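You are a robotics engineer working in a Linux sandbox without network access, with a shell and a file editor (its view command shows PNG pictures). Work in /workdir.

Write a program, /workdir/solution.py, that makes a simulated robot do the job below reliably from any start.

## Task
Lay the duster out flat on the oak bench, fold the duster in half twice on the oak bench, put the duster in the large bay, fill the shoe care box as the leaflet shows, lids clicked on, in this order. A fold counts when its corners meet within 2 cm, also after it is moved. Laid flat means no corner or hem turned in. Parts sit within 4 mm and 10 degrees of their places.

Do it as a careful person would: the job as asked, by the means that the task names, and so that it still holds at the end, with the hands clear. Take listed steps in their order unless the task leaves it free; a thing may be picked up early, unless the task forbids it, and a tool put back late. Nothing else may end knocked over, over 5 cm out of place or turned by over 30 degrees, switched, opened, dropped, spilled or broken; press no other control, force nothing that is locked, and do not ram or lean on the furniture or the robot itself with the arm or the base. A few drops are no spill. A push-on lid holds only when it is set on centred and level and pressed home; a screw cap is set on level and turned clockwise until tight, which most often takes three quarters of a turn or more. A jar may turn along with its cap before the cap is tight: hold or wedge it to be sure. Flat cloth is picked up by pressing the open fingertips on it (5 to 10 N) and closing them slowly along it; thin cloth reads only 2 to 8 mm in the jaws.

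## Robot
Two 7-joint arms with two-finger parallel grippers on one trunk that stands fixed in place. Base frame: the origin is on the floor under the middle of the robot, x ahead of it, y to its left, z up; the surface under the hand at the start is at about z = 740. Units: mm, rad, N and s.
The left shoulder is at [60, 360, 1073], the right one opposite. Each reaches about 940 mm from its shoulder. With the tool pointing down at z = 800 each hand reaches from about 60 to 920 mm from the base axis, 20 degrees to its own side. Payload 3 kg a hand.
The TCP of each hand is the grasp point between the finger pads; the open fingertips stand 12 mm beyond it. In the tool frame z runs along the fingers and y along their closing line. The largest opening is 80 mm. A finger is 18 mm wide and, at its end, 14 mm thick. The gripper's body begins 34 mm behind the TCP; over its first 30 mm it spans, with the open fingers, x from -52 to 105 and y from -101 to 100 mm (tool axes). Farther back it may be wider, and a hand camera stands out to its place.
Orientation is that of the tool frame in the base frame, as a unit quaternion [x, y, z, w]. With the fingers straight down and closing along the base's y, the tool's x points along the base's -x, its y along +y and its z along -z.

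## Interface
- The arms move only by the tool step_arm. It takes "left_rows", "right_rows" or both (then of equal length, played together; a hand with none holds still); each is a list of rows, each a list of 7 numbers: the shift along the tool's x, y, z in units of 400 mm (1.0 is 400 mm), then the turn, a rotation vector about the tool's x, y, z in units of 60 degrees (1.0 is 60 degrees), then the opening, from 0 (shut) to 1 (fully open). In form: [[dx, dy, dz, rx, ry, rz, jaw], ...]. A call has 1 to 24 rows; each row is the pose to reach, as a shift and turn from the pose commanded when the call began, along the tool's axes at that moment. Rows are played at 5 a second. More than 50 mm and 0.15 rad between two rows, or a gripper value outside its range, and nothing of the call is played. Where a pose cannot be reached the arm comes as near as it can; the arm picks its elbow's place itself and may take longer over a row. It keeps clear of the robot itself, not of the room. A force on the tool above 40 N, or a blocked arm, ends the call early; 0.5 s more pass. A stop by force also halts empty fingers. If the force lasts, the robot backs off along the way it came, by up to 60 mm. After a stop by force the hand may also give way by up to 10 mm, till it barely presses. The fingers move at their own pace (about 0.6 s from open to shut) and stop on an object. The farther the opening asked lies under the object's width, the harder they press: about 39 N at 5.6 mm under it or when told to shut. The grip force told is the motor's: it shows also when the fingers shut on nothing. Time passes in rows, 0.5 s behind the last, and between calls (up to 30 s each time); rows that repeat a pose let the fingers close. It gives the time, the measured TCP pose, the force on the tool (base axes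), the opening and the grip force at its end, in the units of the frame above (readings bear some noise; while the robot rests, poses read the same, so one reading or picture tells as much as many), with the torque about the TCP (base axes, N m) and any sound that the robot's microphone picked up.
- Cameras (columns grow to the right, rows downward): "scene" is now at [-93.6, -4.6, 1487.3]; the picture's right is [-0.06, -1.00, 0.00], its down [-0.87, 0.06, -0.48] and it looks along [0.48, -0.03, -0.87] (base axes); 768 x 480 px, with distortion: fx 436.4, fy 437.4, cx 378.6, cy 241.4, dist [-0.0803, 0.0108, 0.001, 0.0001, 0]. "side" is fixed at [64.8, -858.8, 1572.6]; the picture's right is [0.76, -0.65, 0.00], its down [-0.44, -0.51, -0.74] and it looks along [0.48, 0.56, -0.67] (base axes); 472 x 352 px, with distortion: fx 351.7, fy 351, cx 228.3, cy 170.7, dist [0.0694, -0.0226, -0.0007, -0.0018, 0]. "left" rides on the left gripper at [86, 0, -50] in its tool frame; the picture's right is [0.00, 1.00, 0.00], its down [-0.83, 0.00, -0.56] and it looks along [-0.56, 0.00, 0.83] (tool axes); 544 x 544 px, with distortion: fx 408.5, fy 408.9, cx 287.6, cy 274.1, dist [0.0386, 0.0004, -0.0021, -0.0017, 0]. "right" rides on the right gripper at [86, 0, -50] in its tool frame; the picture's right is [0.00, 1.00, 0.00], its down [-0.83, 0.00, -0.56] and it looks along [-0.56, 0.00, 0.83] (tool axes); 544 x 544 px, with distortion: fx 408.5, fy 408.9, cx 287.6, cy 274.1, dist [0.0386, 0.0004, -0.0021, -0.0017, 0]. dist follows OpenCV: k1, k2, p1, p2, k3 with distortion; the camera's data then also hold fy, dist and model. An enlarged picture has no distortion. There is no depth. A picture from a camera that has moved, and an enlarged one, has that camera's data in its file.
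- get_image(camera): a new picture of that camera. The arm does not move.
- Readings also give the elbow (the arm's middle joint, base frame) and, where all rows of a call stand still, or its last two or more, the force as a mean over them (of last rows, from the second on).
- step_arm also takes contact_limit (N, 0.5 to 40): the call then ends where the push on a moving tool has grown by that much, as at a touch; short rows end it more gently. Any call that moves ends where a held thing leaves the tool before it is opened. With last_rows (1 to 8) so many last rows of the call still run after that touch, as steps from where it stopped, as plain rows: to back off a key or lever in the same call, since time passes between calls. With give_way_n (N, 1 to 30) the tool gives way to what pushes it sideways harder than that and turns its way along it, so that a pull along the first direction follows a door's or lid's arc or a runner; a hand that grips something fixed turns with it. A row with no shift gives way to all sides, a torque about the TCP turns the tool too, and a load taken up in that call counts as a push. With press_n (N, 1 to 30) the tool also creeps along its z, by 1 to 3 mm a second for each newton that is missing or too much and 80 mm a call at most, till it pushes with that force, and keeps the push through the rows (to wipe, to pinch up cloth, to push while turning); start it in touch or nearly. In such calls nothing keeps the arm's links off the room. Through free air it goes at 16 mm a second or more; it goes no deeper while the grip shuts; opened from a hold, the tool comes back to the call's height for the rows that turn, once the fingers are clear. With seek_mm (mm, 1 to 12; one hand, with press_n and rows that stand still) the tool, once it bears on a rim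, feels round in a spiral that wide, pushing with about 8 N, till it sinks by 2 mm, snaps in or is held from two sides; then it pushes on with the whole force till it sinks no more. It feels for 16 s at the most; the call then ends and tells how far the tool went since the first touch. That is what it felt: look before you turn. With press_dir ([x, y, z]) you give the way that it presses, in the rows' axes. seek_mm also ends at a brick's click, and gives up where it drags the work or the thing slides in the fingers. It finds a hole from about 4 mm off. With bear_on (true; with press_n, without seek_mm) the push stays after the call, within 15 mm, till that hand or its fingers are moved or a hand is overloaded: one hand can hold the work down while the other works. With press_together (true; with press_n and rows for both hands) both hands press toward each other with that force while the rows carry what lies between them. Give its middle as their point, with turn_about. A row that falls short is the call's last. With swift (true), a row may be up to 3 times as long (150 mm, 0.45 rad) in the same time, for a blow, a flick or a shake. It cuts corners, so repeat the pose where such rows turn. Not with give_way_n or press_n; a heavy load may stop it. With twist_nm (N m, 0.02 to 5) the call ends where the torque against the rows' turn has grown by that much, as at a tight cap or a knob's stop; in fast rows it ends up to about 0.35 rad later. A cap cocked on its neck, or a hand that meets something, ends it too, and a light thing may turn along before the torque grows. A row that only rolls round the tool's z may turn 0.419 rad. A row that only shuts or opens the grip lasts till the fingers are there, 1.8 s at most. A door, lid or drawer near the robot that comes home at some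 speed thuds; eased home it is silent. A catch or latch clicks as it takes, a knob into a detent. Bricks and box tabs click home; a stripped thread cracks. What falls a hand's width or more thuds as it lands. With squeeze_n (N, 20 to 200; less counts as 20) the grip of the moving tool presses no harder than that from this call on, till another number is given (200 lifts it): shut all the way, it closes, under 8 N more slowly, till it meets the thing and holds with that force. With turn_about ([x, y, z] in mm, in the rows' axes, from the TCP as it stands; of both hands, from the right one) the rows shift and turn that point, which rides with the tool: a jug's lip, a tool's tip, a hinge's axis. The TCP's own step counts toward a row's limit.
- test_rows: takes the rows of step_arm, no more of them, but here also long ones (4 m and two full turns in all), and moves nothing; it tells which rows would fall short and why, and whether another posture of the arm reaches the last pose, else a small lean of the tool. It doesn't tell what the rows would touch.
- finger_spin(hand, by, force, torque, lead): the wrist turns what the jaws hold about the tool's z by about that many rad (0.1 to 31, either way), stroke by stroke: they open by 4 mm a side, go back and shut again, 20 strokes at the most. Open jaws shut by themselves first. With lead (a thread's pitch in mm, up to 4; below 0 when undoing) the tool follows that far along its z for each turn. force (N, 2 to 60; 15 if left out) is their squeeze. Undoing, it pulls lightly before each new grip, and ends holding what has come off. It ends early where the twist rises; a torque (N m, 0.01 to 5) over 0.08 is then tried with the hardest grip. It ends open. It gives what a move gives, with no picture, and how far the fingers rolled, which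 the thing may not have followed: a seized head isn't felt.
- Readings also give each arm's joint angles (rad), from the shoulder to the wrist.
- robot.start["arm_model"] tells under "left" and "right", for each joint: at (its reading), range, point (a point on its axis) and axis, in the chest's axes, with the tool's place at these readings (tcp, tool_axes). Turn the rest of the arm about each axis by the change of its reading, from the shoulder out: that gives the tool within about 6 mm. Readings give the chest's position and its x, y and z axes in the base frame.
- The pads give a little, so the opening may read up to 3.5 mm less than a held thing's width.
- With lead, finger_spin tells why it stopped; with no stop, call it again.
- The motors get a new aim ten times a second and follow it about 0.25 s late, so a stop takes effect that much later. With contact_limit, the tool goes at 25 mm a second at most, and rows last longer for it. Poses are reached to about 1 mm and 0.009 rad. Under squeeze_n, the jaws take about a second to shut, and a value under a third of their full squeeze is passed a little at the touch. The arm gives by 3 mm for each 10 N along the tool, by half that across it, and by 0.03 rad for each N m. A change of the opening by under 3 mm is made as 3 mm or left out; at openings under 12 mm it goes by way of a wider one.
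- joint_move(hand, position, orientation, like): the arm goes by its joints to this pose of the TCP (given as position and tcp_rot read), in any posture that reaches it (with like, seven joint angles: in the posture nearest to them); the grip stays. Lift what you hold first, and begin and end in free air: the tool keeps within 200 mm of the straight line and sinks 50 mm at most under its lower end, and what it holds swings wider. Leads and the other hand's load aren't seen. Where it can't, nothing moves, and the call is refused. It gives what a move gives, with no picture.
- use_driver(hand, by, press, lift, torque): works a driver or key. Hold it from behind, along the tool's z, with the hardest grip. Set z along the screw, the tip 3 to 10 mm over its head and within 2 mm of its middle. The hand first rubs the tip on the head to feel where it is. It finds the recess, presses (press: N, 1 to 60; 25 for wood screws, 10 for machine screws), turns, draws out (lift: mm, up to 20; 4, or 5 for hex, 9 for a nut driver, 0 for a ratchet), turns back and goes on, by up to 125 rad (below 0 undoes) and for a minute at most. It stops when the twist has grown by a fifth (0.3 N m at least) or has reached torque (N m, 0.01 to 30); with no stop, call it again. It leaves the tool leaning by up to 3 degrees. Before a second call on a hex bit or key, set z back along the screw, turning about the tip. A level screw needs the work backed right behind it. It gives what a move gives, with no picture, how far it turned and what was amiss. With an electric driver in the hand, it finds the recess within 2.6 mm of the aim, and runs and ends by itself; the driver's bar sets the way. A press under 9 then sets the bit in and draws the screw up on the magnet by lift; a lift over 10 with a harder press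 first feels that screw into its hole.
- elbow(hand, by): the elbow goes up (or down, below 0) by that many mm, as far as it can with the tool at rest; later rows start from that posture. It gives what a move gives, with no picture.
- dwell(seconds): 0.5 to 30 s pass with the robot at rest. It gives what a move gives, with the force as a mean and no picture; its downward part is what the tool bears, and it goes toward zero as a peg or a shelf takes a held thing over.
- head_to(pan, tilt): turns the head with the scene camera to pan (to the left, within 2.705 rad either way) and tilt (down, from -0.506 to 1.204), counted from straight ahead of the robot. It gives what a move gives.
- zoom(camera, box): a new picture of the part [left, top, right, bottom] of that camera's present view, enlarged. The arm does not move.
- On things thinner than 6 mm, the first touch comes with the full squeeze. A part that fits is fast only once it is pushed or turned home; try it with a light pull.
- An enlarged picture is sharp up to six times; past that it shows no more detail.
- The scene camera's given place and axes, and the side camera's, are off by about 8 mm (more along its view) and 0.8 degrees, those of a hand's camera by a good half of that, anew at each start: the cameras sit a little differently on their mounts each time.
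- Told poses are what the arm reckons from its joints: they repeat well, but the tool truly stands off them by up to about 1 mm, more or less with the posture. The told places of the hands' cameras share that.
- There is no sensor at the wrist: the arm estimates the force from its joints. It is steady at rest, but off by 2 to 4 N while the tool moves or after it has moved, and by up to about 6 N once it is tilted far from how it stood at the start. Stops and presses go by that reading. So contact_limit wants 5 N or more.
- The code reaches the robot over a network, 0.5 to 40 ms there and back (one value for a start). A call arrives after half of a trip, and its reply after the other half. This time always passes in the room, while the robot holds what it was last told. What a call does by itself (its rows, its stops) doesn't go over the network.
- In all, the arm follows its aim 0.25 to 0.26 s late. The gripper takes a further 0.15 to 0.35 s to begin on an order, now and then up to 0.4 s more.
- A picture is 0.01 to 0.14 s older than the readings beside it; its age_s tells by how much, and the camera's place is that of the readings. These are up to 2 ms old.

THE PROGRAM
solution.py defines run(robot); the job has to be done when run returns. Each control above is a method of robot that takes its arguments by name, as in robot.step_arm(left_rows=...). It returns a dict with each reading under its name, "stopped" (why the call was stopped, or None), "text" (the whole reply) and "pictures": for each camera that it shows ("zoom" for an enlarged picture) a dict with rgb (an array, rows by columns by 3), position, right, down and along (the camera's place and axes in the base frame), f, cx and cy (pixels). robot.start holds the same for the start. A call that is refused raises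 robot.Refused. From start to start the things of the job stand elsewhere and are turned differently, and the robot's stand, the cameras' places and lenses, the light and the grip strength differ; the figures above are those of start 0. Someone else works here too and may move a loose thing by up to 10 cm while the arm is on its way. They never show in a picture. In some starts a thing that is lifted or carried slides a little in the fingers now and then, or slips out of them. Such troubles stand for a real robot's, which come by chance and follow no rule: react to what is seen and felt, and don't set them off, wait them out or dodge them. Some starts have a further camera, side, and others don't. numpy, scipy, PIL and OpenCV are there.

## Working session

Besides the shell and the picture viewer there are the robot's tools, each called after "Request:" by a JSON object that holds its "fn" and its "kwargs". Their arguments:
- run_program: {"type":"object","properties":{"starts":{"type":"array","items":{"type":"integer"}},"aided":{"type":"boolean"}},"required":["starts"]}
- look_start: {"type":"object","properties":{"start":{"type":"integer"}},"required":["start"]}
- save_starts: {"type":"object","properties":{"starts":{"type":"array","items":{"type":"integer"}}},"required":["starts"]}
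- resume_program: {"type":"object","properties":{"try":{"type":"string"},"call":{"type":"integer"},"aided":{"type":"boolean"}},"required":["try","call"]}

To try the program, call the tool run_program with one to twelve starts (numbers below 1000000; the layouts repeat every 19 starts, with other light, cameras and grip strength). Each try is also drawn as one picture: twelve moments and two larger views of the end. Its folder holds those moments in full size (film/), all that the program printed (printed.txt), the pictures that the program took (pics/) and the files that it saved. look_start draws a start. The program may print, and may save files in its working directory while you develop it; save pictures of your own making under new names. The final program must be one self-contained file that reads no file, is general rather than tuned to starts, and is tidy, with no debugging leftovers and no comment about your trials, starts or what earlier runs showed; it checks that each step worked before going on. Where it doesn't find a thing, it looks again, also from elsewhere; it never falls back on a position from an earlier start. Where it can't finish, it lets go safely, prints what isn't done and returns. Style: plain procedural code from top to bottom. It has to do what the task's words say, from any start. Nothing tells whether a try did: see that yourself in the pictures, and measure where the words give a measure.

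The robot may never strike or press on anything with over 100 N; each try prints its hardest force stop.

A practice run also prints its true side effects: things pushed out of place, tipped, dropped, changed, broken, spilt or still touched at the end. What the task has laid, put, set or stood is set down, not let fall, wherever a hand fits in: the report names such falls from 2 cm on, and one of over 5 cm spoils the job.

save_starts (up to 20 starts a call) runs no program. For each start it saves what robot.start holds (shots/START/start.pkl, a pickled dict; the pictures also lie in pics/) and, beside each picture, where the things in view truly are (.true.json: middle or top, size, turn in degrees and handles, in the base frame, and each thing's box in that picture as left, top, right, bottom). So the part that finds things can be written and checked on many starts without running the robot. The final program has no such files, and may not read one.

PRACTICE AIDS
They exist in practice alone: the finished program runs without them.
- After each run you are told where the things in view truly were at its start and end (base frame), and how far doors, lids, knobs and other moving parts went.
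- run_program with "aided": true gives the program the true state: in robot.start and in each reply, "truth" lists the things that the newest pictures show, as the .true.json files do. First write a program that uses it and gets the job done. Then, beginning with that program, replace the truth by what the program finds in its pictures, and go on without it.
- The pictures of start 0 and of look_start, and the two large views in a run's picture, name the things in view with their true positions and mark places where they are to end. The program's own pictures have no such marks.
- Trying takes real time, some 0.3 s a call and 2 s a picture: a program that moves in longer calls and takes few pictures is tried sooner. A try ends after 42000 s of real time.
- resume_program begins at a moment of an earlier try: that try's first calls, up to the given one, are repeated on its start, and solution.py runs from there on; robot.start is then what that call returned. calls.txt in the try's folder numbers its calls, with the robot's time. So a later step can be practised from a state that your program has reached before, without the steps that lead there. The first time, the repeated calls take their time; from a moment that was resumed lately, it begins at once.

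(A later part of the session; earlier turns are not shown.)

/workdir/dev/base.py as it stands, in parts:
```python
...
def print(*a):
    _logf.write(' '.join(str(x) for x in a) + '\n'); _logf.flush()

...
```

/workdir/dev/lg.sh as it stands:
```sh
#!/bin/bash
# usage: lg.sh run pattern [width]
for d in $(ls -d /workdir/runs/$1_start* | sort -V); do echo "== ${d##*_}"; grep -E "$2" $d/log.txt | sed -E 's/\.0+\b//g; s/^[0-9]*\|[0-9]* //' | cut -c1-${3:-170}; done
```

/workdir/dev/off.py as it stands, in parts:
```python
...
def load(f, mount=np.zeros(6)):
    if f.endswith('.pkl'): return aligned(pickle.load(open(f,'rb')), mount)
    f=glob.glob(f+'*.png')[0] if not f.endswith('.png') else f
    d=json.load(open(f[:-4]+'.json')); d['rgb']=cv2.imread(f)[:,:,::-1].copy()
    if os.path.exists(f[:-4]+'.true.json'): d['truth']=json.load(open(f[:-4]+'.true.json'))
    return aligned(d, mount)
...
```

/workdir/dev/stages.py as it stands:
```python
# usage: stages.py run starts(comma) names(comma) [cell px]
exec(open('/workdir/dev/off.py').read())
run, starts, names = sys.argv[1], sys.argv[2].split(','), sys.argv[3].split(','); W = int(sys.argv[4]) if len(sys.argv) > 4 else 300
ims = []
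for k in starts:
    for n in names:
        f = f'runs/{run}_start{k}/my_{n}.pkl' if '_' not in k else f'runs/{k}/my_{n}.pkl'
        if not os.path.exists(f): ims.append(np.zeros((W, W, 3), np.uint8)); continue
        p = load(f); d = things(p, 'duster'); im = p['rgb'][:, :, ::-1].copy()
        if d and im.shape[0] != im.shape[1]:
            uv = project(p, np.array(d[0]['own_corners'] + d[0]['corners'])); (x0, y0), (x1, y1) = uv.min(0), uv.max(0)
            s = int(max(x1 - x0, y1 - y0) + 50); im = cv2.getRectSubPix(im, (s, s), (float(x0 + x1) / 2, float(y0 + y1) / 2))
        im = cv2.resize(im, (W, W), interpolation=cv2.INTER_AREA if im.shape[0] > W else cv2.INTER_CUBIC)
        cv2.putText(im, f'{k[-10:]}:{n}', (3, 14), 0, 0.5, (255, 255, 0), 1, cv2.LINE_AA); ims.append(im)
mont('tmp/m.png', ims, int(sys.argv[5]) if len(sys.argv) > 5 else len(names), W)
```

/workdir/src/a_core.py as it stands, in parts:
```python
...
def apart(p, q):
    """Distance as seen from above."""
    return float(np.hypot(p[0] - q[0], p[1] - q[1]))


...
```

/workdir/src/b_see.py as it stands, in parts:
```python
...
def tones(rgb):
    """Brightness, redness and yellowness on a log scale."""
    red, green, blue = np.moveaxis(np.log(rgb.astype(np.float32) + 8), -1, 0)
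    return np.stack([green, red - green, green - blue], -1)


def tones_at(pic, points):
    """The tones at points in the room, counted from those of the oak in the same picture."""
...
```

Request:
{"fn": "resume_program", "kwargs": {"try": "037_start13", "call": 65, "aided": true}}

```text
start 13: the program ran to its end; ended at 157 s after 21 calls; force stops 0; side effects: none; picture: runs/043_start13/film.png
truly, at the start (base frame, mm): duster middle [489.0, -38.0, 758.0], its own corners [[554.0, -127.0, 757.0], [499.0, -74.0, 741.0], [414.0, -21.0, 741.0], [452.0, -136.0, 746.0]], 27% lying open; oak bench top [695.0, -62.0, 740.0], turned -90.0 degrees; large bay top [545.0, -414.0, 748.0], turned -86.0 degrees; shoe care box middle [607.0, -409.0, 758.0], turned -86.0 degrees; polish tin middle [508.0, 211.0, 755.0], turned -93.0 degrees; polish tin middle [515.0, 360.0, 755.0], turned -93.0 degrees; polish tin middle [511.0, 285.0, 755.0], turned -93.0 degrees; polish dauber middle [727.0, 296.0, 790.0], turned -93.0 degrees; polish dauber middle [730.0, 356.0, 790.0], turned -93.0 degrees; shining brush middle [667.0, 238.0, 763.0], turned -93.0 degrees; polish lid middle [596.0, 282.0, 750.0], turned -93.0 degrees; polish lid middle [593.0, 207.0, 750.0], turned -93.0 degrees; polish lid middle [600.0, 357.0, 750.0], turned -93.0 degrees; polish tray middle [611.0, 281.0, 756.0], turned -93.0 degrees; shoe care leaflet middle [825.0, -62.0, 873.0], turned -90.0 degrees
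truly, at the end (base frame, mm): duster middle [544.0, -431.0, 764.0], its own corners [[606.0, -350.0, 754.0], [587.0, -422.0, 749.0], [604.0, -392.0, 749.0], [596.0, -362.0, 749.0]], 20% lying open; oak bench top [695.0, -62.0, 740.0], turned -90.0 degrees; large bay top [545.0, -414.0, 748.0], turned -86.0 degrees; shoe care box middle [607.0, -409.0, 758.0], turned -86.0 degrees; polish tin middle [508.0, 211.0, 755.0], turned -93.0 degrees; polish tin middle [515.0, 360.0, 755.0], turned -93.0 degrees; polish tin middle [511.0, 285.0, 755.0], turned -93.0 degrees; polish dauber middle [727.0, 296.0, 790.0], turned -93.0 degrees; polish dauber middle [730.0, 356.0, 790.0], turned -93.0 degrees; shining brush middle [667.0, 238.0, 763.0], turned -93.0 degrees; polish lid middle [596.0, 282.0, 750.0], turned -93.0 degrees; polish lid middle [593.0, 207.0, 750.0], turned -93.0 degrees; polish lid middle [600.0, 357.0, 750.0], turned -93.0 degrees; polish tray middle [611.0, 281.0, 756.0], turned -93.0 degrees; yellow t-shirt middle [792.0, 549.0, 772.0], its own corners (two of the hem, then the upper outer ends) [[871.0, 553.0, 741.0], [799.0, 545.0, 741.0], [743.0, 647.0, 741.0], [847.0, 472.0, 741.0]], the middle of its top edge [708.0, 571.0, 745.0], 20% lying open
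```

Request:
{"fn": "resume_program", "kwargs": {"try": "037_start13", "call": 65, "aided": true}}

```text
start 13: the program ran to its end; ended at 145 s after 21 calls; force stops 0; side effects: none; picture: runs/044_start13/film.png
truly, at the start (base frame, mm): duster middle [489.0, -38.0, 758.0], its own corners [[554.0, -127.0, 757.0], [499.0, -74.0, 741.0], [414.0, -21.0, 741.0], [452.0, -136.0, 746.0]], 27% lying open; oak bench top [695.0, -62.0, 740.0], turned -90.0 degrees; large bay top [545.0, -414.0, 748.0], turned -86.0 degrees; shoe care box middle [607.0, -409.0, 758.0], turned -86.0 degrees; polish tin middle [508.0, 211.0, 755.0], turned -93.0 degrees; polish tin middle [515.0, 360.0, 755.0], turned -93.0 degrees; polish tin middle [511.0, 285.0, 755.0], turned -93.0 degrees; polish dauber middle [727.0, 296.0, 790.0], turned -93.0 degrees; polish dauber middle [730.0, 356.0, 790.0], turned -93.0 degrees; shining brush middle [667.0, 238.0, 763.0], turned -93.0 degrees; polish lid middle [596.0, 282.0, 750.0], turned -93.0 degrees; polish lid middle [593.0, 207.0, 750.0], turned -93.0 degrees; polish lid middle [600.0, 357.0, 750.0], turned -93.0 degrees; polish tray middle [611.0, 281.0, 756.0], turned -93.0 degrees; shoe care leaflet middle [825.0, -62.0, 873.0], turned -90.0 degrees
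truly, at the end (base frame, mm): duster middle [547.0, -433.0, 752.0], its own corners [[610.0, -355.0, 756.0], [606.0, -358.0, 749.0], [604.0, -355.0, 749.0], [603.0, -357.0, 751.0]], 26% lying open; oak bench top [695.0, -62.0, 740.0], turned -90.0 degrees; large bay top [545.0, -420.0, 748.0], turned -85.0 degrees; shoe care box middle [607.0, -414.0, 758.0], turned -85.0 degrees; polish tin middle [508.0, 211.0, 755.0], turned -93.0 degrees; polish tin middle [515.0, 360.0, 755.0], turned -93.0 degrees; polish tin middle [511.0, 285.0, 755.0], turned -93.0 degrees; polish dauber middle [727.0, 296.0, 790.0], turned -93.0 degrees; polish dauber middle [730.0, 356.0, 790.0], turned -93.0 degrees; shining brush middle [667.0, 238.0, 763.0], turned -93.0 degrees; polish lid middle [596.0, 282.0, 750.0], turned -93.0 degrees; polish lid middle [593.0, 207.0, 750.0], turned -93.0 degrees; polish lid middle [600.0, 357.0, 750.0], turned -93.0 degrees; polish tray middle [611.0, 281.0, 756.0], turned -93.0 degrees; yellow t-shirt middle [792.0, 549.0, 772.0], its own corners (two of the hem, then the upper outer ends) [[871.0, 553.0, 741.0], [799.0, 545.0, 741.0], [743.0, 647.0, 741.0], [847.0, 472.0, 741.0]], the middle of its top edge [708.0, 571.0, 745.0], 20% lying open
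```

```bash
cd /workdir; for r in 041 042 043 044; do dev/lg.sh $r "VARIANT|creep|pinched|LIFTED|HELD|END |TEXT|Error|DRAG" 190; done; python3 dev/stages.py 0 041_start13,042_start13,043_start13,044_start13 j1,k,k1,m1 300
```

```text
== start13
VARIANT {'w': 30, 'inset': 6, 'roll': 3}
creep right [533.4,-253.1,755] F [-2.7,-2,7.1] open 7.1 18.3
DRAG [[2,-3,0],[2,-3,0],[1,-2,0],[1,-2,0]]
LIFTED 6.5 [[-3,0,1],[-2,-1,0],[0,0,0]]
HELD 6.5 [[-4,3,3],[-4,-2,2],[9,4,0]]
END across 75 xy 7 3d 8 [[1,-4,6],[-1,3,2],[-4,-2,0]] change [[-4,3,2],[-4,-2,2],[9,4,0]] at [[-77,58],[-69,-85],[74,-76],[67,68]]
END real 359.1
== start13
VARIANT {'w': 30, 'inset': 6, 'roll': 3, 'press': 0, 'zp': 762}
pinched right [533.3,-253,762.2] F [-2.8,-1.7,0.20] open 3.7 43.3
DRAG [[0,-1,1],[1,0,0],[0,2,0],[0,2,0]]
LIFTED 3.4 [[-4,0,1],[-2,-1,0],[0,0,0]]
HELD 3.4 [[-5,4,3],[-4,-3,2],[11,5,0]]
END across 75 xy 6 3d 8 [[0,-4,7],[-2,2,2],[-3,-2,0]] change [[-5,4,3],[-5,-3,2],[10,5,0]] at [[-82,56],[-71,-83],[73,-76],[65,68]]
END real 281.1
== start13
VARIANT {'w': 30, 'inset': 6, 'roll': 3, 'press': 0, 'zp': 762, 'lift': 175}
pinched right [534.2,-253.2,763] F [-2.5,-1.9,-0.30] open 3.7 42.8
DRAG [[1,-1,0],[1,0,0],[0,1,0],[0,1,0]]
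LIFTED 3.4 [[18,0,0],[16,2,4],[0,8,4]]
HELD 3.7 [[34,0,2],[28,0,0],[-15,25,0]]
END across 175 xy 74 3d 75 [[42,-5,5],[30,6,0],[-29,19,0]] change [[37,2,1],[27,1,0],[-16,25,0]] at [[-70,16],[-72,-74],[39,-85],[65,58]]
END real 203.7
== start13
VARIANT {'w': 30, 'inset': 8, 'roll': 3, 'press': 0, 'zp': 759, 'sym': True}
pinched right [533.7,-260.9,759.1] F [-2.5,-0.60,-0.50] open 3.4 42.8
DRAG [[0,-8,3],[1,-5,1],[0,-1,0],[0,-2,0]]
LIFTED 3.4 [[-6,0,3],[-3,0,1],[0,0,0]]
HELD 3.4 [[-6,2,3],[-5,-4,3],[10,4,0]]
END across 75 xy 7 3d 9 [[0,-6,7],[-2,1,2],[-3,-2,0]] change [[-5,1,3],[-5,-4,2],[10,4,0]] at [[-81,43],[-71,-96],[73,-90],[68,53]]
END real 151
```

View /workdir/tmp/m.png

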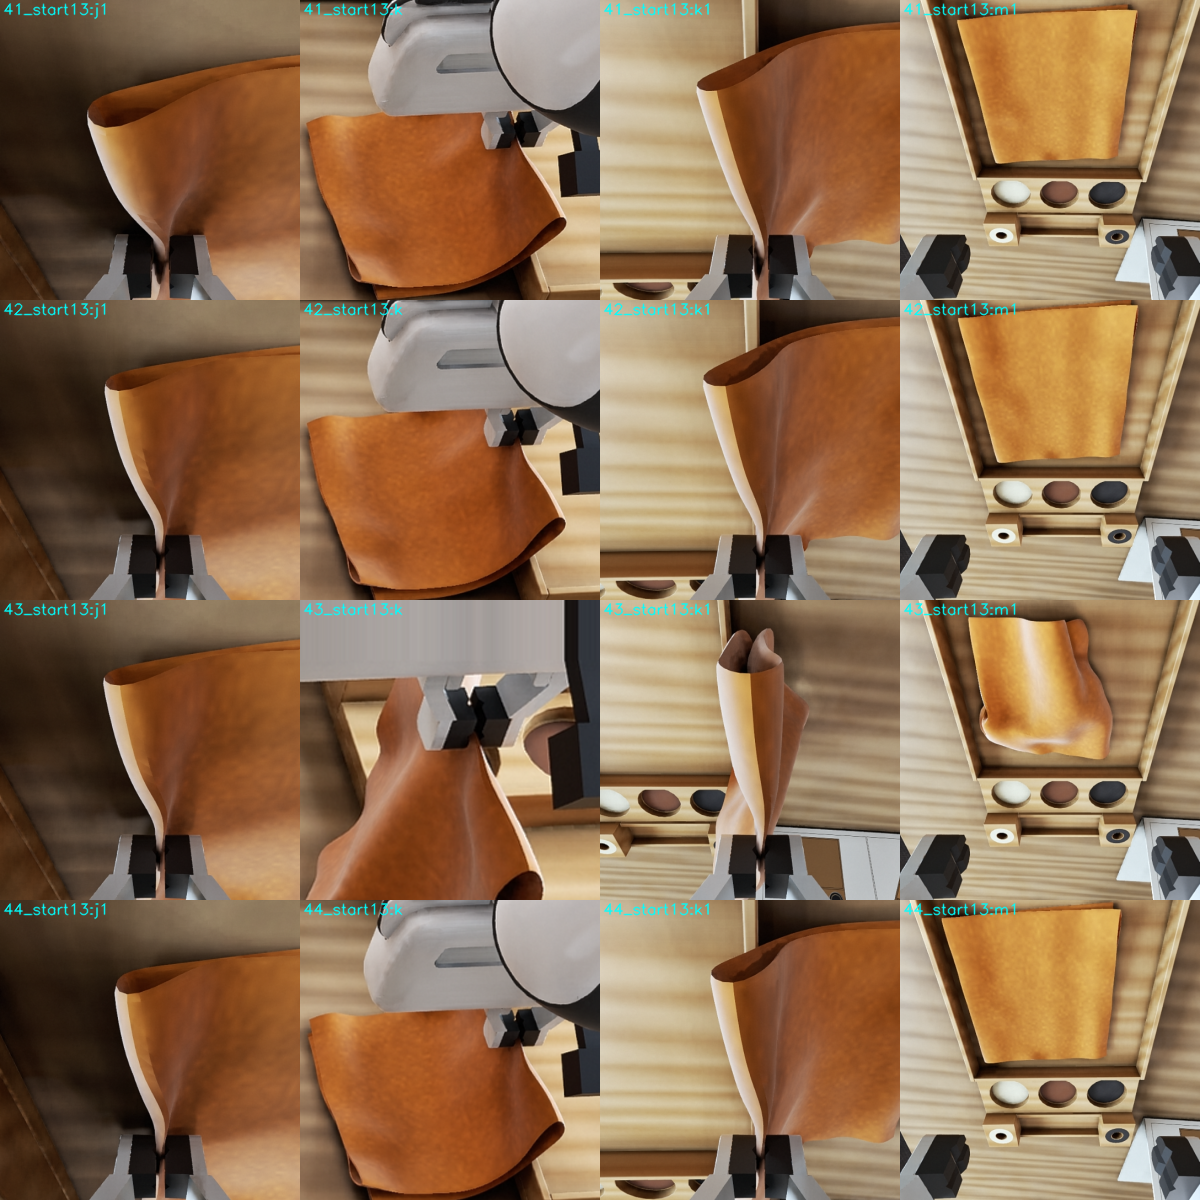

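```bash
cd /workdir
cat src/b_see.py src/c_find.py
```

```text
# ---------------------------------------------------------------- pictures and edge models

def aligned(pic, mount):
    """A picture with its camera's place corrected by a shift and a turn along the camera's own axes."""
    axes = np.array([pic['right'], pic['down'], pic['along']], float).T
    return dict(pic, at=pic['position'] + axes @ mount[:3], axes=axes @ Rot.from_rotvec(mount[3:]).as_matrix())


def picture(camera):
    return aligned(now.robot.get_image(camera=camera)['pictures'][camera], now.mount[camera])


def close_up(centre, radius):
    """The head camera's enlarged view of a round patch of the bench."""
    height, width = now.view['rgb'].shape[:2]
    uv = project(now.view, np.vstack([ring(radius, BENCH + z, *centre[:2])[:, :3] for z in (0, 60)]))
    size = np.array([width, height])
    half = size * min(0.5, (np.ptp(uv, axis=0) / size).max() / 2)
    middle = np.clip((uv.min(0) + uv.max(0)) / 2, half, size - half)
    reply = now.robot.zoom(camera='scene', box=np.r_[middle - half, middle + half].tolist())
    return aligned(reply['pictures']['zoom'], now.mount['scene'])


def project(pic, points):
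    c = (np.asarray(points) - pic['at']) @ pic['axes']
    depth = np.maximum(c[..., 2], 1.0)
    x, y = np.clip(c[..., 0] / depth, -1.5, 1.5), np.clip(c[..., 1] / depth, -1.5, 1.5)
    if 'dist' in pic:
        k1, k2, p1, p2, k3 = pic['dist']
        r2 = x * x + y * y
        k = 1 + r2 * (k1 + r2 * (k2 + r2 * k3))
        x, y = x * k + 2 * p1 * x * y + p2 * (r2 + 2 * x * x), y * k + p1 * (r2 + 2 * y * y) + 2 * p2 * x * y
    return np.stack([pic['f'] * x + pic['cx'], pic.get('fy', pic['f']) * y + pic['cy']], -1)


def sample(image, uv):
    uv = np.asarray(uv, np.float32)
    flat = uv.reshape(-1, 2)
    values = cv2.remap(image, np.pad(flat, ((0, -len(flat) % 1024), (0, 0))).reshape(-1, 1024, 2), None,
                       cv2.INTER_LINEAR)
    return values.reshape(-1, *image.shape[2:])[:len(flat)].reshape(uv.shape[:-1] + image.shape[2:])


def tones(rgb):
    """Brightness, redness and yellowness on a log scale."""
    red, green, blue = np.moveaxis(np.log(rgb.astype(np.float32) + 8), -1, 0)
    return np.stack([green, red - green, green - blue], -1)


def tones_at(pic, points):
    """The tones at points in the room, counted from those of the oak in the same picture."""
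    if 'oak' not in pic:
        t = tones(pic['rgb'][::3, ::3]).reshape(-1, 3)
        oak = ((t > [4.2, 0.02, 0.08]) & (t < [5.5, 0.36, 0.42])).all(1)
        pic['oak'] = np.median(t[oak] if oak.any() else t, axis=0)
    return tones(sample(pic['rgb'], project(pic, points))) - pic['oak']


def plane(x0, x1, y0, y1, z, step):
    """Points of a level plane, in rows of equal x."""
    return np.stack(np.meshgrid(np.arange(x0, x1, step), np.arange(y0, y1, step), [z], indexing='ij'), -1)[:, :, 0]


def in_view(pic, points, margin=0):
    uv = project(pic, points)
    return ((uv >= margin) & (uv < np.array(pic['rgb'].shape[1::-1]) - 1 - margin)).all(-1)


def pixels_per_mm(pic, p):
    return pic['f'] / np.linalg.norm(np.asarray(p)[:3] - pic['at'])


def edge_field(pic, blur):
    """Squared colour gradients of a picture: their mean over all directions, and how they vary with it."""
    blur = round(blur, 1)
    if blur not in pic:
        image = cv2.GaussianBlur(np.log(pic['rgb'].astype(np.float32) + 25), (0, 0), blur)
        gx, gy = (cv2.Sobel(image, -1, i, 1 - i, ksize=1) * blur for i in (1, 0))
        pic[blur] = np.dstack([v.mean(2) / 2 for v in (gx * gx + gy * gy, gx * gx - gy * gy, 2 * gx * gy)])
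    return pic[blur]


def ring(radius, z, x=0.0, y=0.0, n=32):
    """A model's round edge: rows of a point and the edge's direction there."""
    a = np.arange(n) * 2 * np.pi / n
    return np.stack([x + radius * np.cos(a), y + radius * np.sin(a), z + 0 * a, -np.sin(a), np.cos(a), 0 * a], 1)


def stroke(p, q, n):
    """A model's straight edge."""
    p, way = np.array(p, float), np.subtract(q, p)
    return np.array([[*(p + way * (i + 0.5) / n), *(way / np.linalg.norm(way))] for i in range(n)])


def frame(x0, x1, y0, y1, z, n):
    corners = [(x0, y0, z), (x1, y0, z), (x1, y1, z), (x0, y1, z)]
    return np.vstack([stroke(corners[i - 1], corners[i], n) for i in range(4)])


def edge_strength(pic, model, poses, blur):
    """The picture's gradient across and along the model's edges, at each point and for each pose."""
    points = placed(model[:, :3], poses)
    uv = project(pic, points)
    tu, tv = np.moveaxis(project(pic, points + placed(model[:, 3:], poses, 0)) - uv, -1, 0)
    mean, straight, slanted = np.moveaxis(sample(edge_field(pic, blur), uv), -1, 0)
    along = (straight * (tu * tu - tv * tv) + 2 * slanted * tu * tv) / (tu * tu + tv * tv + 1e-9)
    return np.sqrt(np.maximum(mean - along, 0)), np.sqrt(np.maximum(mean + along, 0))


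def agreement(pic, model, poses, blur):
    """For each pose, about the share of the model's edges that the picture shows."""
    flat = np.reshape(poses, (-1, 4))
    scores = []
    for some in np.array_split(flat, len(flat) * len(model) // 100000 + 1):
        across, along = edge_strength(pic, model, some, blur)
        scores.append(((across - along) / (across + along + 0.03)).mean(-1))
    return np.concatenate(scores).reshape(np.shape(poses)[:-1])


def fit(pic, model, pose, reach):
    """The model's best pose within reach of a guess, and its agreement."""
    k = pixels_per_mm(pic, pose)
    steps = np.array([1, 1, 1.5, 57 / np.hypot(model[:, 0], model[:, 1]).max()]) * max(1.0, 1 / k)
    poses = grid(pose, reach, steps).reshape(-1, 4)
    pose = poses[agreement(pic, model, poses, max(1.0, 0.6 * k)).argmax()]
    for _ in range(4):
        poses = grid(pose, steps * np.sign(reach), steps / 2).reshape(-1, 4)
        pose = poses[np.sqrt(edge_strength(pic, model, poses, max(1.0, 0.3 * k))[0]).mean(-1).argmax()]
        steps = steps / 2
    return pose, float(agreement(pic, model, pose, max(1.0, 0.4 * k)))


# ---------------------------------------------------------------- the things

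# The box in its own frame: x runs from the large bay to the trough, z counts from the bench.
WELLS = np.array([[72, y, 16] for y in (66, 0, -66)], float)
HOLES = np.array([[134, y, 36] for y in (83, -83)], float)
TROUGH = np.array([134, 0, 8], float)
BAY = np.array([-62, 0, 8], float)
BOX_FLOOR, TRAY_FLOOR = 8, 5
WELL = ring(26.6, 0)
HOLE = np.vstack([ring(16.8, 0), ring(7.4, 0)])
BOX = np.vstack([WELL + [*p, 0, 0, 0] for p in WELLS] + [HOLE + [*p, 0, 0, 0] for p in HOLES])

# A part's pose is that of the middle of its top. 'width' lies between the fingers, and their tips reach
# 'depth' down from the top.
PARTS = {
    'tin': SimpleNamespace(height=21, width=51, depth=10, edges=np.vstack([ring(23.3, 0), ring(25.1, 0)])),
    'lid': SimpleNamespace(height=10, width=55, depth=8,
                           edges=np.vstack([ring(18.3, 0), ring(21, 0), ring(27.3, 0)])),
    'brush': SimpleNamespace(height=37, width=38, depth=13, edges=np.vstack(
        [stroke((-53, y, -3), (53, y, -3), 20) for y in (-18.5, 18.5)]
        + [stroke((x, -13, -3), (x, 13, -3), 12) for x in (-59, 59)])),
    'dauber': SimpleNamespace(height=90, width=26, depth=22, edges=np.vstack(
        [ring(13.2, 0)] + [stroke((0, y, -2), (0, y, -10), 4) for y in (-13.3, 13.3)]
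        + [stroke((0, y, -21), (0, y, -28), 4) for y in (-13.1, 13.1)]
        + [stroke((0, y, -44), (0, y, -60), 8) for y in (-6.8, 6.8)])),
}


def brush_likeness(pic, poses):
    """How much the picture shows a wooden back over black bristles at each pose."""
    back = tones_at(pic, placed(plane(-48, 49, -8, 9, 0, 16).reshape(-1, 3), poses))
    sides = frame(-50, 50, -13, 13, -29, 5)
    points = placed(sides[:, :3], poses)
    shown = np.maximum((placed(np.cross(sides[:, 3:], UP), poses, 0) * (pic['at'] - points)).sum(-1), 0) ** 2
    black = (shown * (tones_at(pic, points)[..., 0] < -1.2)).sum(-1) / (shown.sum(-1) + 1e-6)
    return black * ((back[..., 0] > -0.9) & (back[..., 1] > -0.08)).mean(-1)


def spot(pic, kind, centre, reach, floor):
    """Likely poses of a kind of part that stands on a floor near a place, best first, with their agreement."""
    part, k = PARTS[kind], pixels_per_mm(pic, centre)
    step = 3.0 if kind == 'brush' else 2.0
    poses = grid([*centre[:2], BENCH + floor + part.height, 0], [reach, reach, 0, 90 * (kind == 'brush')],
                 [step, step, 1, 6])[:, :, 0]
    if kind == 'dauber':
        poses[..., 3] = np.degrees(np.arctan2(poses[..., 1] - pic['at'][1], poses[..., 0] - pic['at'][0]))
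    scores = agreement(pic, part.edges[::2], poses, max(1.0, 0.45 * step * k))
    if kind == 'brush':
        scores *= brush_likeness(pic, poses)
    best = np.argwhere(scores == ndimage.maximum_filter(scores, (5, 5, 5)))
    fits = [fit(pic, part.edges, poses[tuple(i)], (2, 2, 0, 4 * (kind == 'brush')))
            for i in sorted(best, key=lambda i: -scores[tuple(i)])[:12] if scores[tuple(i)] >= 0.6 * scores.max()]
    found = []
    for pose, score in sorted(fits, key=lambda f: -f[1]):
        if all(apart(pose, other) > 0.8 * part.width for other, _ in found):
            found.append((pose, score))
    return found


def spot_box(pic, centre, reach):
    """The box's pose, from its three wells and two holes, and its agreement."""
    blur = max(1.0, pixels_per_mm(pic, centre))
    places = grid([*centre[:2], BENCH, 0], [reach, reach, 0, 0], [2, 2, 1, 1])[:, :, 0, 0]
    maps = [agreement(pic, model, places + [0, 0, marks[0, 2], 0], blur).astype(np.float32)
            for model, marks in ((WELL, WELLS), (HOLE[::2], HOLES))]
    best = (-np.inf, None)
    for yaw in range(-180, 180, 2):
        total = 0
        for scores, marks in zip(maps, (WELLS, HOLES)):
            for dx, dy, _ in placed(marks - WELLS[1], [0, 0, 0, yaw]) / 2:
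                total = total + cv2.warpAffine(scores, np.float32([[1, 0, -dy], [0, 1, -dx]]), scores.shape[::-1])
        if total.max() > best[0]:
            best = (total.max(), np.r_[places.reshape(-1, 4)[total.argmax(), :3] - WELLS[1, 0] * unit(yaw), yaw])
    return fit(pic, BOX, best[1], (5, 5, 0, 2))


def shade(pic, pose, radius):
    """The tones of a round patch of a thing's top."""
    return np.median(tones_at(pic, placed(np.vstack([ring(radius, 0), ring(radius / 2, 0)])[:, :3], pose)), axis=0)


def colour_names(shades):
    """Names for two or three things of one kind, of which one is black, one cream and the third brown."""
    order = list(range(len(shades)))
    names = {order.pop(int(np.argmax([s[1] for s in shades]))): 'brown'} if len(shades) == 3 else {}
    names.update(zip(sorted(order, key=lambda i: shades[i][0]), ('black', 'cream')))
    return [names[i] for i in range(len(shades))]


def largest_patch(mask):
    labels, count = ndimage.label(mask)
    return labels == 1 + np.bincount(labels.ravel(), minlength=count + 2)[1:].argmax()


def find_tray():
    """Points along the rim of the green tray."""
    points = plane(300, 950, -50, 750, BENCH + 10, 2)
    bright, red, yellow = np.moveaxis(ndimage.median_filter(tones_at(now.view, points), (3, 3, 1)), -1, 0)
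    green = largest_patch(ndimage.binary_opening((red < -0.15) & (yellow - red > 0.08) & (bright > -1.2)))
    if green.sum() < 4000:
        raise Stuck('the tray is not in sight')
    (x, y), (a, b), yaw = cv2.minAreaRect(points[green][:, :2].astype(np.float32))
    note('tray', x, y, a, b, yaw)
    return placed(frame(2 - a / 2, a / 2 - 2, 2 - b / 2, b / 2 - 2, 12, 50)[:, :3], [x, y, BENCH, yaw])


def solve_mount(pics, marks, seen, loose):
    """The camera's mount, and the marks' places (trusted to 'loose' mm), that best explain where they were seen."""
    def misses(x):
        moved = marks + x[6:].reshape(-1, 3)
        cameras = [aligned(pic, x[:6]) for pic in pics]
        errors = [(project(cameras[i], moved[j]) - uv) / pixels_per_mm(cameras[i], moved[j]) for i, j, uv in seen]
        return np.r_[np.ravel(errors) / 0.2, x[:3] / 8, x[3:6] / 0.015, (moved - marks).ravel() / np.tile([loose, loose, 0.3], len(marks))]

    scale = np.r_[1, 1, 1, 0.003, 0.003, 0.003, np.ones(marks.size)]
    result = least_squares(misses, np.zeros(6 + marks.size), loss='soft_l1', x_scale=scale)
    note('mount', result.x[:3], np.degrees(result.x[3:6]) * 10, len(seen), 'err', 20 * np.abs(result.fun[:2 * len(seen)]).mean())
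    return result.x[:6], marks + result.x[6:].reshape(-1, 3)


def sightings(pics, marks, models, reach):
    """(picture, mark, pixel) for each round mark that a picture shows near where it is expected."""
    seen = []
    for i, pic in enumerate(pics):
        for j, (mark, model) in enumerate(zip(marks, models)):
            if in_view(pic, model[:, :3] + mark).mean() > 0.8:
                pose, score = fit(pic, model, np.r_[mark, 0], (reach, reach, 0, 0))
                if score > 0.5:
                    seen.append((i, j, project(pic, pose[:3])))
    return seen


def calibrate(hand, pics, marks, models):
    """Sets a hand camera's mount from its views of round marks, and gives the marks' true places."""
    shifts = grid([0, 0, 0, 0], [50, 50, 0, 0], [2, 2, 1, 1]).reshape(-1, 4)
    whole = np.vstack([model[::2] + [*mark, 0, 0, 0] for mark, model in zip(marks, models)])
    marks = marks + shifts[agreement(pics[0], whole, shifts, 2.0).argmax(), :3]
    for reach in (16, 2):
        seen = sightings([aligned(pic, now.mount[hand]) for pic in pics], marks, models, reach)
        if len({i for i, _, _ in seen}) < 3 or len(seen) < 10:
            raise Stuck('the %s camera does not show enough to be calibrated' % hand)
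        now.mount[hand], marks = solve_mount(pics, marks, seen, 10)
    return marks


def find_parts(pic, kind, count, centre):
    found = spot(pic, kind, centre, 190, TRAY_FLOOR)
    note('spot', kind, [int(100 * s) for _, s in found[:count + 1]])
    if len(found) < count or found[count - 1][1] < 0.35:
        raise Stuck('not every %s is in sight' % kind)
    return [pose for pose, _ in found[:count]]


def survey():
    """Calibrates the three cameras on the tins, the lids and the box, and notes where everything stands."""
    park(*HANDS)
    now.reading = now.robot.head_to(pan=0.0, tilt=0.9)
    now.view = picture('scene')
    centre = find_tray().mean(0)
    views = [close_up(centre, 200), close_up([600, -370], 300)]
    rounds = find_parts(views[0], 'tin', 3, centre) + find_parts(views[0], 'lid', 3, centre)
    box, score = spot_box(views[1], [650, -370, BENCH], 260)
    note('box', box, score)
    if score < 0.35:
        raise Stuck('the box is not in sight')
    marks = {'left': np.array(rounds)[:, :3], 'right': placed(np.vstack([WELLS, HOLES]), box)}
    models = {'left': [PARTS['tin'].edges] * 3 + [PARTS['lid'].edges] * 3, 'right': [WELL] * 3 + [HOLE] * 2}
    rough = np.vstack([marks[hand] for hand in HANDS])

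    # Turning each hand about its own upright axis, at two heights, shows where that axis lies in its pictures.
    pics = {hand: [] for hand in HANDS}
    for height, heading in ((270, 0), (270, -75), (145, -75), (145, 0), (145, 75), (270, 75)):
        over = {'left': marks['left'].mean(0), 'right': marks['right'][1]}
        travel({hand: [(at(over[hand], BENCH + height), facing(heading), 80)] for hand in HANDS})
        for hand in HANDS:
            pics[hand].append(picture(hand))
    for hand in HANDS:
        marks[hand] = calibrate(hand, pics[hand], marks[hand], models[hand])
    park(*HANDS)
    seen = [(int(j >= 6), j, project(views[int(j >= 6)], mark)) for j, mark in enumerate(rough)]
    seen[6:] = [(1, 6 + j, uv) for _, j, uv in sightings(views[1:], rough[6:], models['right'], 2)]
    now.mount['scene'], _ = solve_mount(views, np.vstack([marks[hand] for hand in HANDS]), seen, 0.7)

    now.view = picture('scene')
    now.tray = find_tray()
    shades = {hand: [] for hand in HANDS}
    for hand in HANDS:
        for j, mark in enumerate(marks[hand]):
            looks = [aligned(pic, now.mount[hand]) for pic in pics[hand][:2] + pics[hand][-1:]]
            shades[hand].append(min((shade(pic, np.r_[mark, 0], 14) for pic in looks if in_view(pic, mark, 30)),
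                                    key=lambda s: s[0]))
    yaw = bearing(marks['right'][3] - marks['right'][4]) - 90
    now.box = np.r_[at(marks['right'].mean(0) - placed(np.vstack([WELLS, HOLES]), [0, 0, 0, yaw]).mean(0), BENCH), yaw]
    now.wells = dict(zip(colour_names(shades['right'][:3]), WELLS))
    now.holes = dict(zip(colour_names(shades['right'][3:]), HOLES))
    now.parts = {}
    for kind, some in (('tin', slice(0, 3)), ('lid', slice(3, 6))):
        for colour, mark in zip(colour_names(shades['left'][some]), marks['left'][some]):
            now.parts[kind, colour] = np.r_[mark, 0]
    view = close_up(now.tray.mean(0), 200)
    now.parts['brush', 'brown'] = find_parts(view, 'brush', 1, now.tray.mean(0))[0]
    daubers = find_parts(view, 'dauber', 2, now.tray.mean(0))
    for colour, pose in zip(colour_names([shade(view, pose, 9) for pose in daubers]), daubers):
        now.parts['dauber', colour] = pose
    note('found', now.box, list(now.wells), list(now.holes), {k: v.round(1).tolist() for k, v in now.parts.items()})
```

```bash
cd /workdir && cat src/e_parts.py; ls runs/019_start0 runs/037_start0 runs/036_start0 | tr '\n' ' '; ls -d runs/019_* | wc -l
```

```text
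# ---------------------------------------------------------------- the parts

def obstacles(but):
    """Points on the tops of the tray's rim and of all parts but one."""
    points = [now.tray]
    for (kind, colour), pose in now.parts.items():
        if (kind, colour) != but:
            rim = frame(-60, 60, -19, 19, 0, 20) if kind == 'brush' else ring(PARTS[kind].width / 2 + 0.5, 0)
            points.append(placed(rim[:, :3], pose))
    return np.vstack(points)


def clearance(p, heading, jaw, points):
    """How far an upright gripper stays from points on the tops of things."""
    x, y, z = placed(points - p, [0, 0, 0, -heading]).T
    blocks = ((-9, 9, jaw / 2, jaw / 2 + 14, -12), (-11, 11, jaw / 2, jaw / 2 + 22, 10), (-105, 52, 0, 101, 34))
    return min(np.max([x0 - x, x - x1, y0 - abs(y), abs(y) - y1, z0 - z], axis=0).min() for x0, x1, y0, y1, z0 in blocks)


def measure(hand, kind, pose, reach, rise=0):
    """A part's pose in a new picture of a hand's camera, or None if it is not near the guess."""
    pic = picture(hand)
    pose = np.array(pose, float)
    if kind == 'dauber':
        pose[3] = bearing(pose[:3] - pic['at'])
    found, score = fit(pic, PARTS[kind].edges, pose, (reach, reach, rise, 6 * (kind == 'brush')))
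    note('measure', hand, kind, found, 'moved', found - pose, score, truth(kind, found))
    return found if score > 0.3 else None


def grip_point(kind, pose, shift=0.0):
    return pose[:3] + shift * unit(pose[3]) + (12 - PARTS[kind].depth) * UP


def pick(hand, name, heading=None, pitch=0.0):
    kind = name[0]
    part, pose, shift = PARTS[kind], now.parts[name], 0.0
    jaw = part.width + (12 if kind != 'dauber' else 16)
    if heading is None:
        points = obstacles(name)
        if kind == 'brush':
            options = [(wrap(pose[3] + h, 0), s) for h in (0, 180) for s in (0, -10, 10, -20, 20)]
        else:
            options = [(h, 0) for h in range(-75, 76, 5)]
        heading, shift = max(options, key=lambda o: min(clearance(grip_point(kind, pose, o[1]), o[0], jaw, points), 9)
                             - 0.01 * abs(o[0]) - 0.03 * abs(o[1]))
        note('heading', heading, shift, clearance(grip_point(kind, pose, shift), heading, jaw, points))
    turn = facing(heading, pitch)
    hover = grip_point(kind, pose, shift) + 85 * UP
    travel({hand: [(at(position(hand), max(position(hand)[2], hover[2])), None, None), (hover, turn, jaw)]})
    pose = measure(hand, kind, pose, 10)
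    if kind == 'brush':
        turn = facing(wrap(pose[3], heading, 180))
    p = grip_point(kind, pose, shift)
    move(hand, p + 25 * UP, turn)
    move(hand, p)
    settle(hand)
    set_jaws(hand, 0)
    note('gripped', hand, opening(hand), position(hand) - p, now.reading[hand + '_contact_force'])
    now.parts[name] = pose
    return pose[:3] - position(hand)


def fetch(name, relay):
    """The left hand brings a part from the tray to where the right hand reaches it."""
    kind = name[0]
    part = PARTS[kind]
    offset = pick('left', name)
    start, turn = position('left'), rotation('left')
    lift = {'tin': 30, 'lid': 25, 'brush': 25, 'dauber': 40}[kind] + 40
    top = at(relay, BENCH + part.height)
    go({'left': [(start + lift * UP, None, None), (at(top - offset, start[2] + lift), None, None), (top - offset + 12 * UP, None, None)]})
    note('carried', opening('left'))
    settle('left')
    move('left', top - offset - 0.3 * UP, step=5)
    set_jaws('left', part.width + 16)
    now.parts[name] = np.r_[top, now.parts[name][3]]
    travel({'left': [(position('left') + 60 * UP, None, None), ([480, 330, BENCH + 170], facing(0), None)]})


def look_at_box():
    pic = picture('right')
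    box, score = fit(pic, BOX, now.box, (3, 3, 0, 1.5))
    note('box', box, box - now.box, score)
    now.box = box
    return pic


def stow(name):
    kind, colour = name
    part = PARTS[kind]
    pitch = 35.0 if kind == 'dauber' else 0.0
    heading = {'brush': wrap(now.parts[name][3], 90, 180), 'dauber': 30}.get(kind, now.box[3] + 36)
    offset = rotation('right').inv().apply(0 * UP)
    offset = pick('right', name, heading, pitch)
    offset = rotation('right').inv().apply(offset)
    measure('right', kind, now.parts[name], 3, 3)
    if kind == 'brush':
        heading = now.box[3] + 90
    turn = facing(heading, pitch)
    local = {'tin': now.wells.get(colour), 'lid': now.wells.get(colour), 'brush': TROUGH, 'dauber': now.holes.get(colour)}[kind]
    height = {'tin': 29, 'lid': 31, 'brush': 45, 'dauber': 98}[kind]
    top = at(placed(local, now.box)[0], BENCH + height)
    p = top - turn.apply(offset)
    over = at(p, BENCH + 36 + 12 + part.height - turn.apply(offset)[2]) + 25 * UP
    go({'right': [(at(position('right'), over[2]), None, None), (over, turn, None)]})
    held = np.r_[position('right') + rotation('right').apply(offset), heading]
    measure('right', kind, held, 3, 3)
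    sink = {'tin': 8, 'lid': 8, 'brush': 14, 'dauber': 28}[kind]
    move('right', p + (sink + 5) * UP)
    settle('right')
    move('right', p - 1.0 * UP, step=3, contact_limit=7)
    note('lowered', position('right') - p, now.reading['right_contact_force'])
    if position('right')[2] - p[2] > 3.5 and kind != 'lid':
        play({'right': [(position('right'), rotation('right'), 0)] * 3}, press_n=9, seek_mm=4,
             press_dir=rotation('right').inv().apply(-UP).tolist())
        note('sought', position('right') - p, now.reading['right_contact_force'])
        move('right', at(position('right'), p[2] - 1), step=3, contact_limit=7)
        note('lowered', position('right') - p, now.reading['right_contact_force'])
    if kind == 'lid':
        play({'right': [(position('right'), rotation('right'), 0)] * 6}, press_n=30)
        note('pressed', position('right') - p, now.reading['right_contact_force'])
    set_jaws('right', part.width + (5 if kind in ('tin', 'lid') else 10))
    move('right', position('right') + 30 * UP)
    travel({'right': [(at(placed([80, 0, 0], now.box)[0], BENCH + 150 + 40 * (kind == 'dauber')), facing(now.box[3] + 20), 80)]})
    look_at_box()
    now.parts[name] = np.r_[top, heading]
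    measure('right', kind, now.parts[name], 4, 5)
runs/036_start0: calls.txt film film.png log.txt my_a.pkl my_a.png my_a2.pkl my_a2.png my_b.pkl my_b.png my_b1.pkl my_b1.png my_b2.pkl my_b2.png pics printed.txt solution.py  runs/037_start0: calls.txt film film.png log.txt my_a.pkl my_a.png my_a2.pkl my_a2.png my_b.pkl my_b.png my_d.pkl my_d.png my_f.pkl my_f.png my_fl.pkl my_fl.png my_fr.pkl my_fr.png my_g.pkl my_g.png my_h2.pkl my_h2.png my_h3.pkl my_h3.png my_hL.pkl my_hL.png my_hR.pkl my_hR.png my_hh.pkl my_hh.png my_hl.pkl my_hl.png my_i.pkl my_i.png my_j.pkl my_j.png my_l.pkl my_l.png my_m.pkl my_m.png my_m1.pkl my_m1.png my_s.pkl my_s.png pics printed.txt solution.py 8ls: cannot access 'runs/019_start0': No such file or directory
```

```bash
cd /workdir && cat > tmp/t1.py <<'E'
exec(open('/workdir/dev/off.py').read())
ims=[]
for f in ['037_start0/my_a','037_start2/my_b','037_start9/my_f','037_start12/my_hl','037_start13/my_i','037_start15/my_m','037_start6/my_fr','037_start12/my_m1','037_start3/my_a2','037_start2/my_hR']:
    p=load(f'runs/{f}.pkl'); tones_at(p,np.zeros((1,3))); t=tones(cv2.GaussianBlur(p['rgb'],(0,0),0.8))-p['oak']; print(f,p['rgb'].shape,p['oak'])
    W=380; H=int(W*t.shape[0]/t.shape[1])
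    row=[p['rgb'][:,:,::-1]]+[cv2.applyColorMap(np.uint8(np.clip((v+.2)/k,0,1)*255),cv2.COLORMAP_TURBO) for v,k in ((t[...,1],.8),(t[...,2],1.0),(t[...,1]+t[...,2]+0.15*t[...,0],1.6))]
    ims.append(np.hstack([cv2.resize(r,(W,H),interpolation=cv2.INTER_AREA) for r in row]))
cv2.imwrite('tmp/m.png',np.vstack(ims[:6])); cv2.imwrite('tmp/m2.png',np.vstack(ims[6:]))
E
python3 tmp/t1.py
```

```text
037_start0/my_a (480, 768, 3) [5.01 0.22 0.28]
037_start2/my_b (480, 768, 3) [4.88 0.26 0.28]
037_start9/my_f (480, 768, 3) [5.01 0.17 0.25]
037_start12/my_hl (480, 768, 3) [5.16 0.14 0.2 ]
037_start13/my_i (480, 768, 3) [5.08 0.16 0.22]
037_start15/my_m (480, 768, 3) [5.08 0.15 0.23]
037_start6/my_fr (544, 544, 3) [4.79 0.24 0.3 ]
037_start12/my_m1 (544, 544, 3) [5.14 0.15 0.24]
037_start3/my_a2 (544, 544, 3) [4.94 0.14 0.26]
037_start2/my_hR (544, 544, 3) [4.79 0.22 0.28]
```

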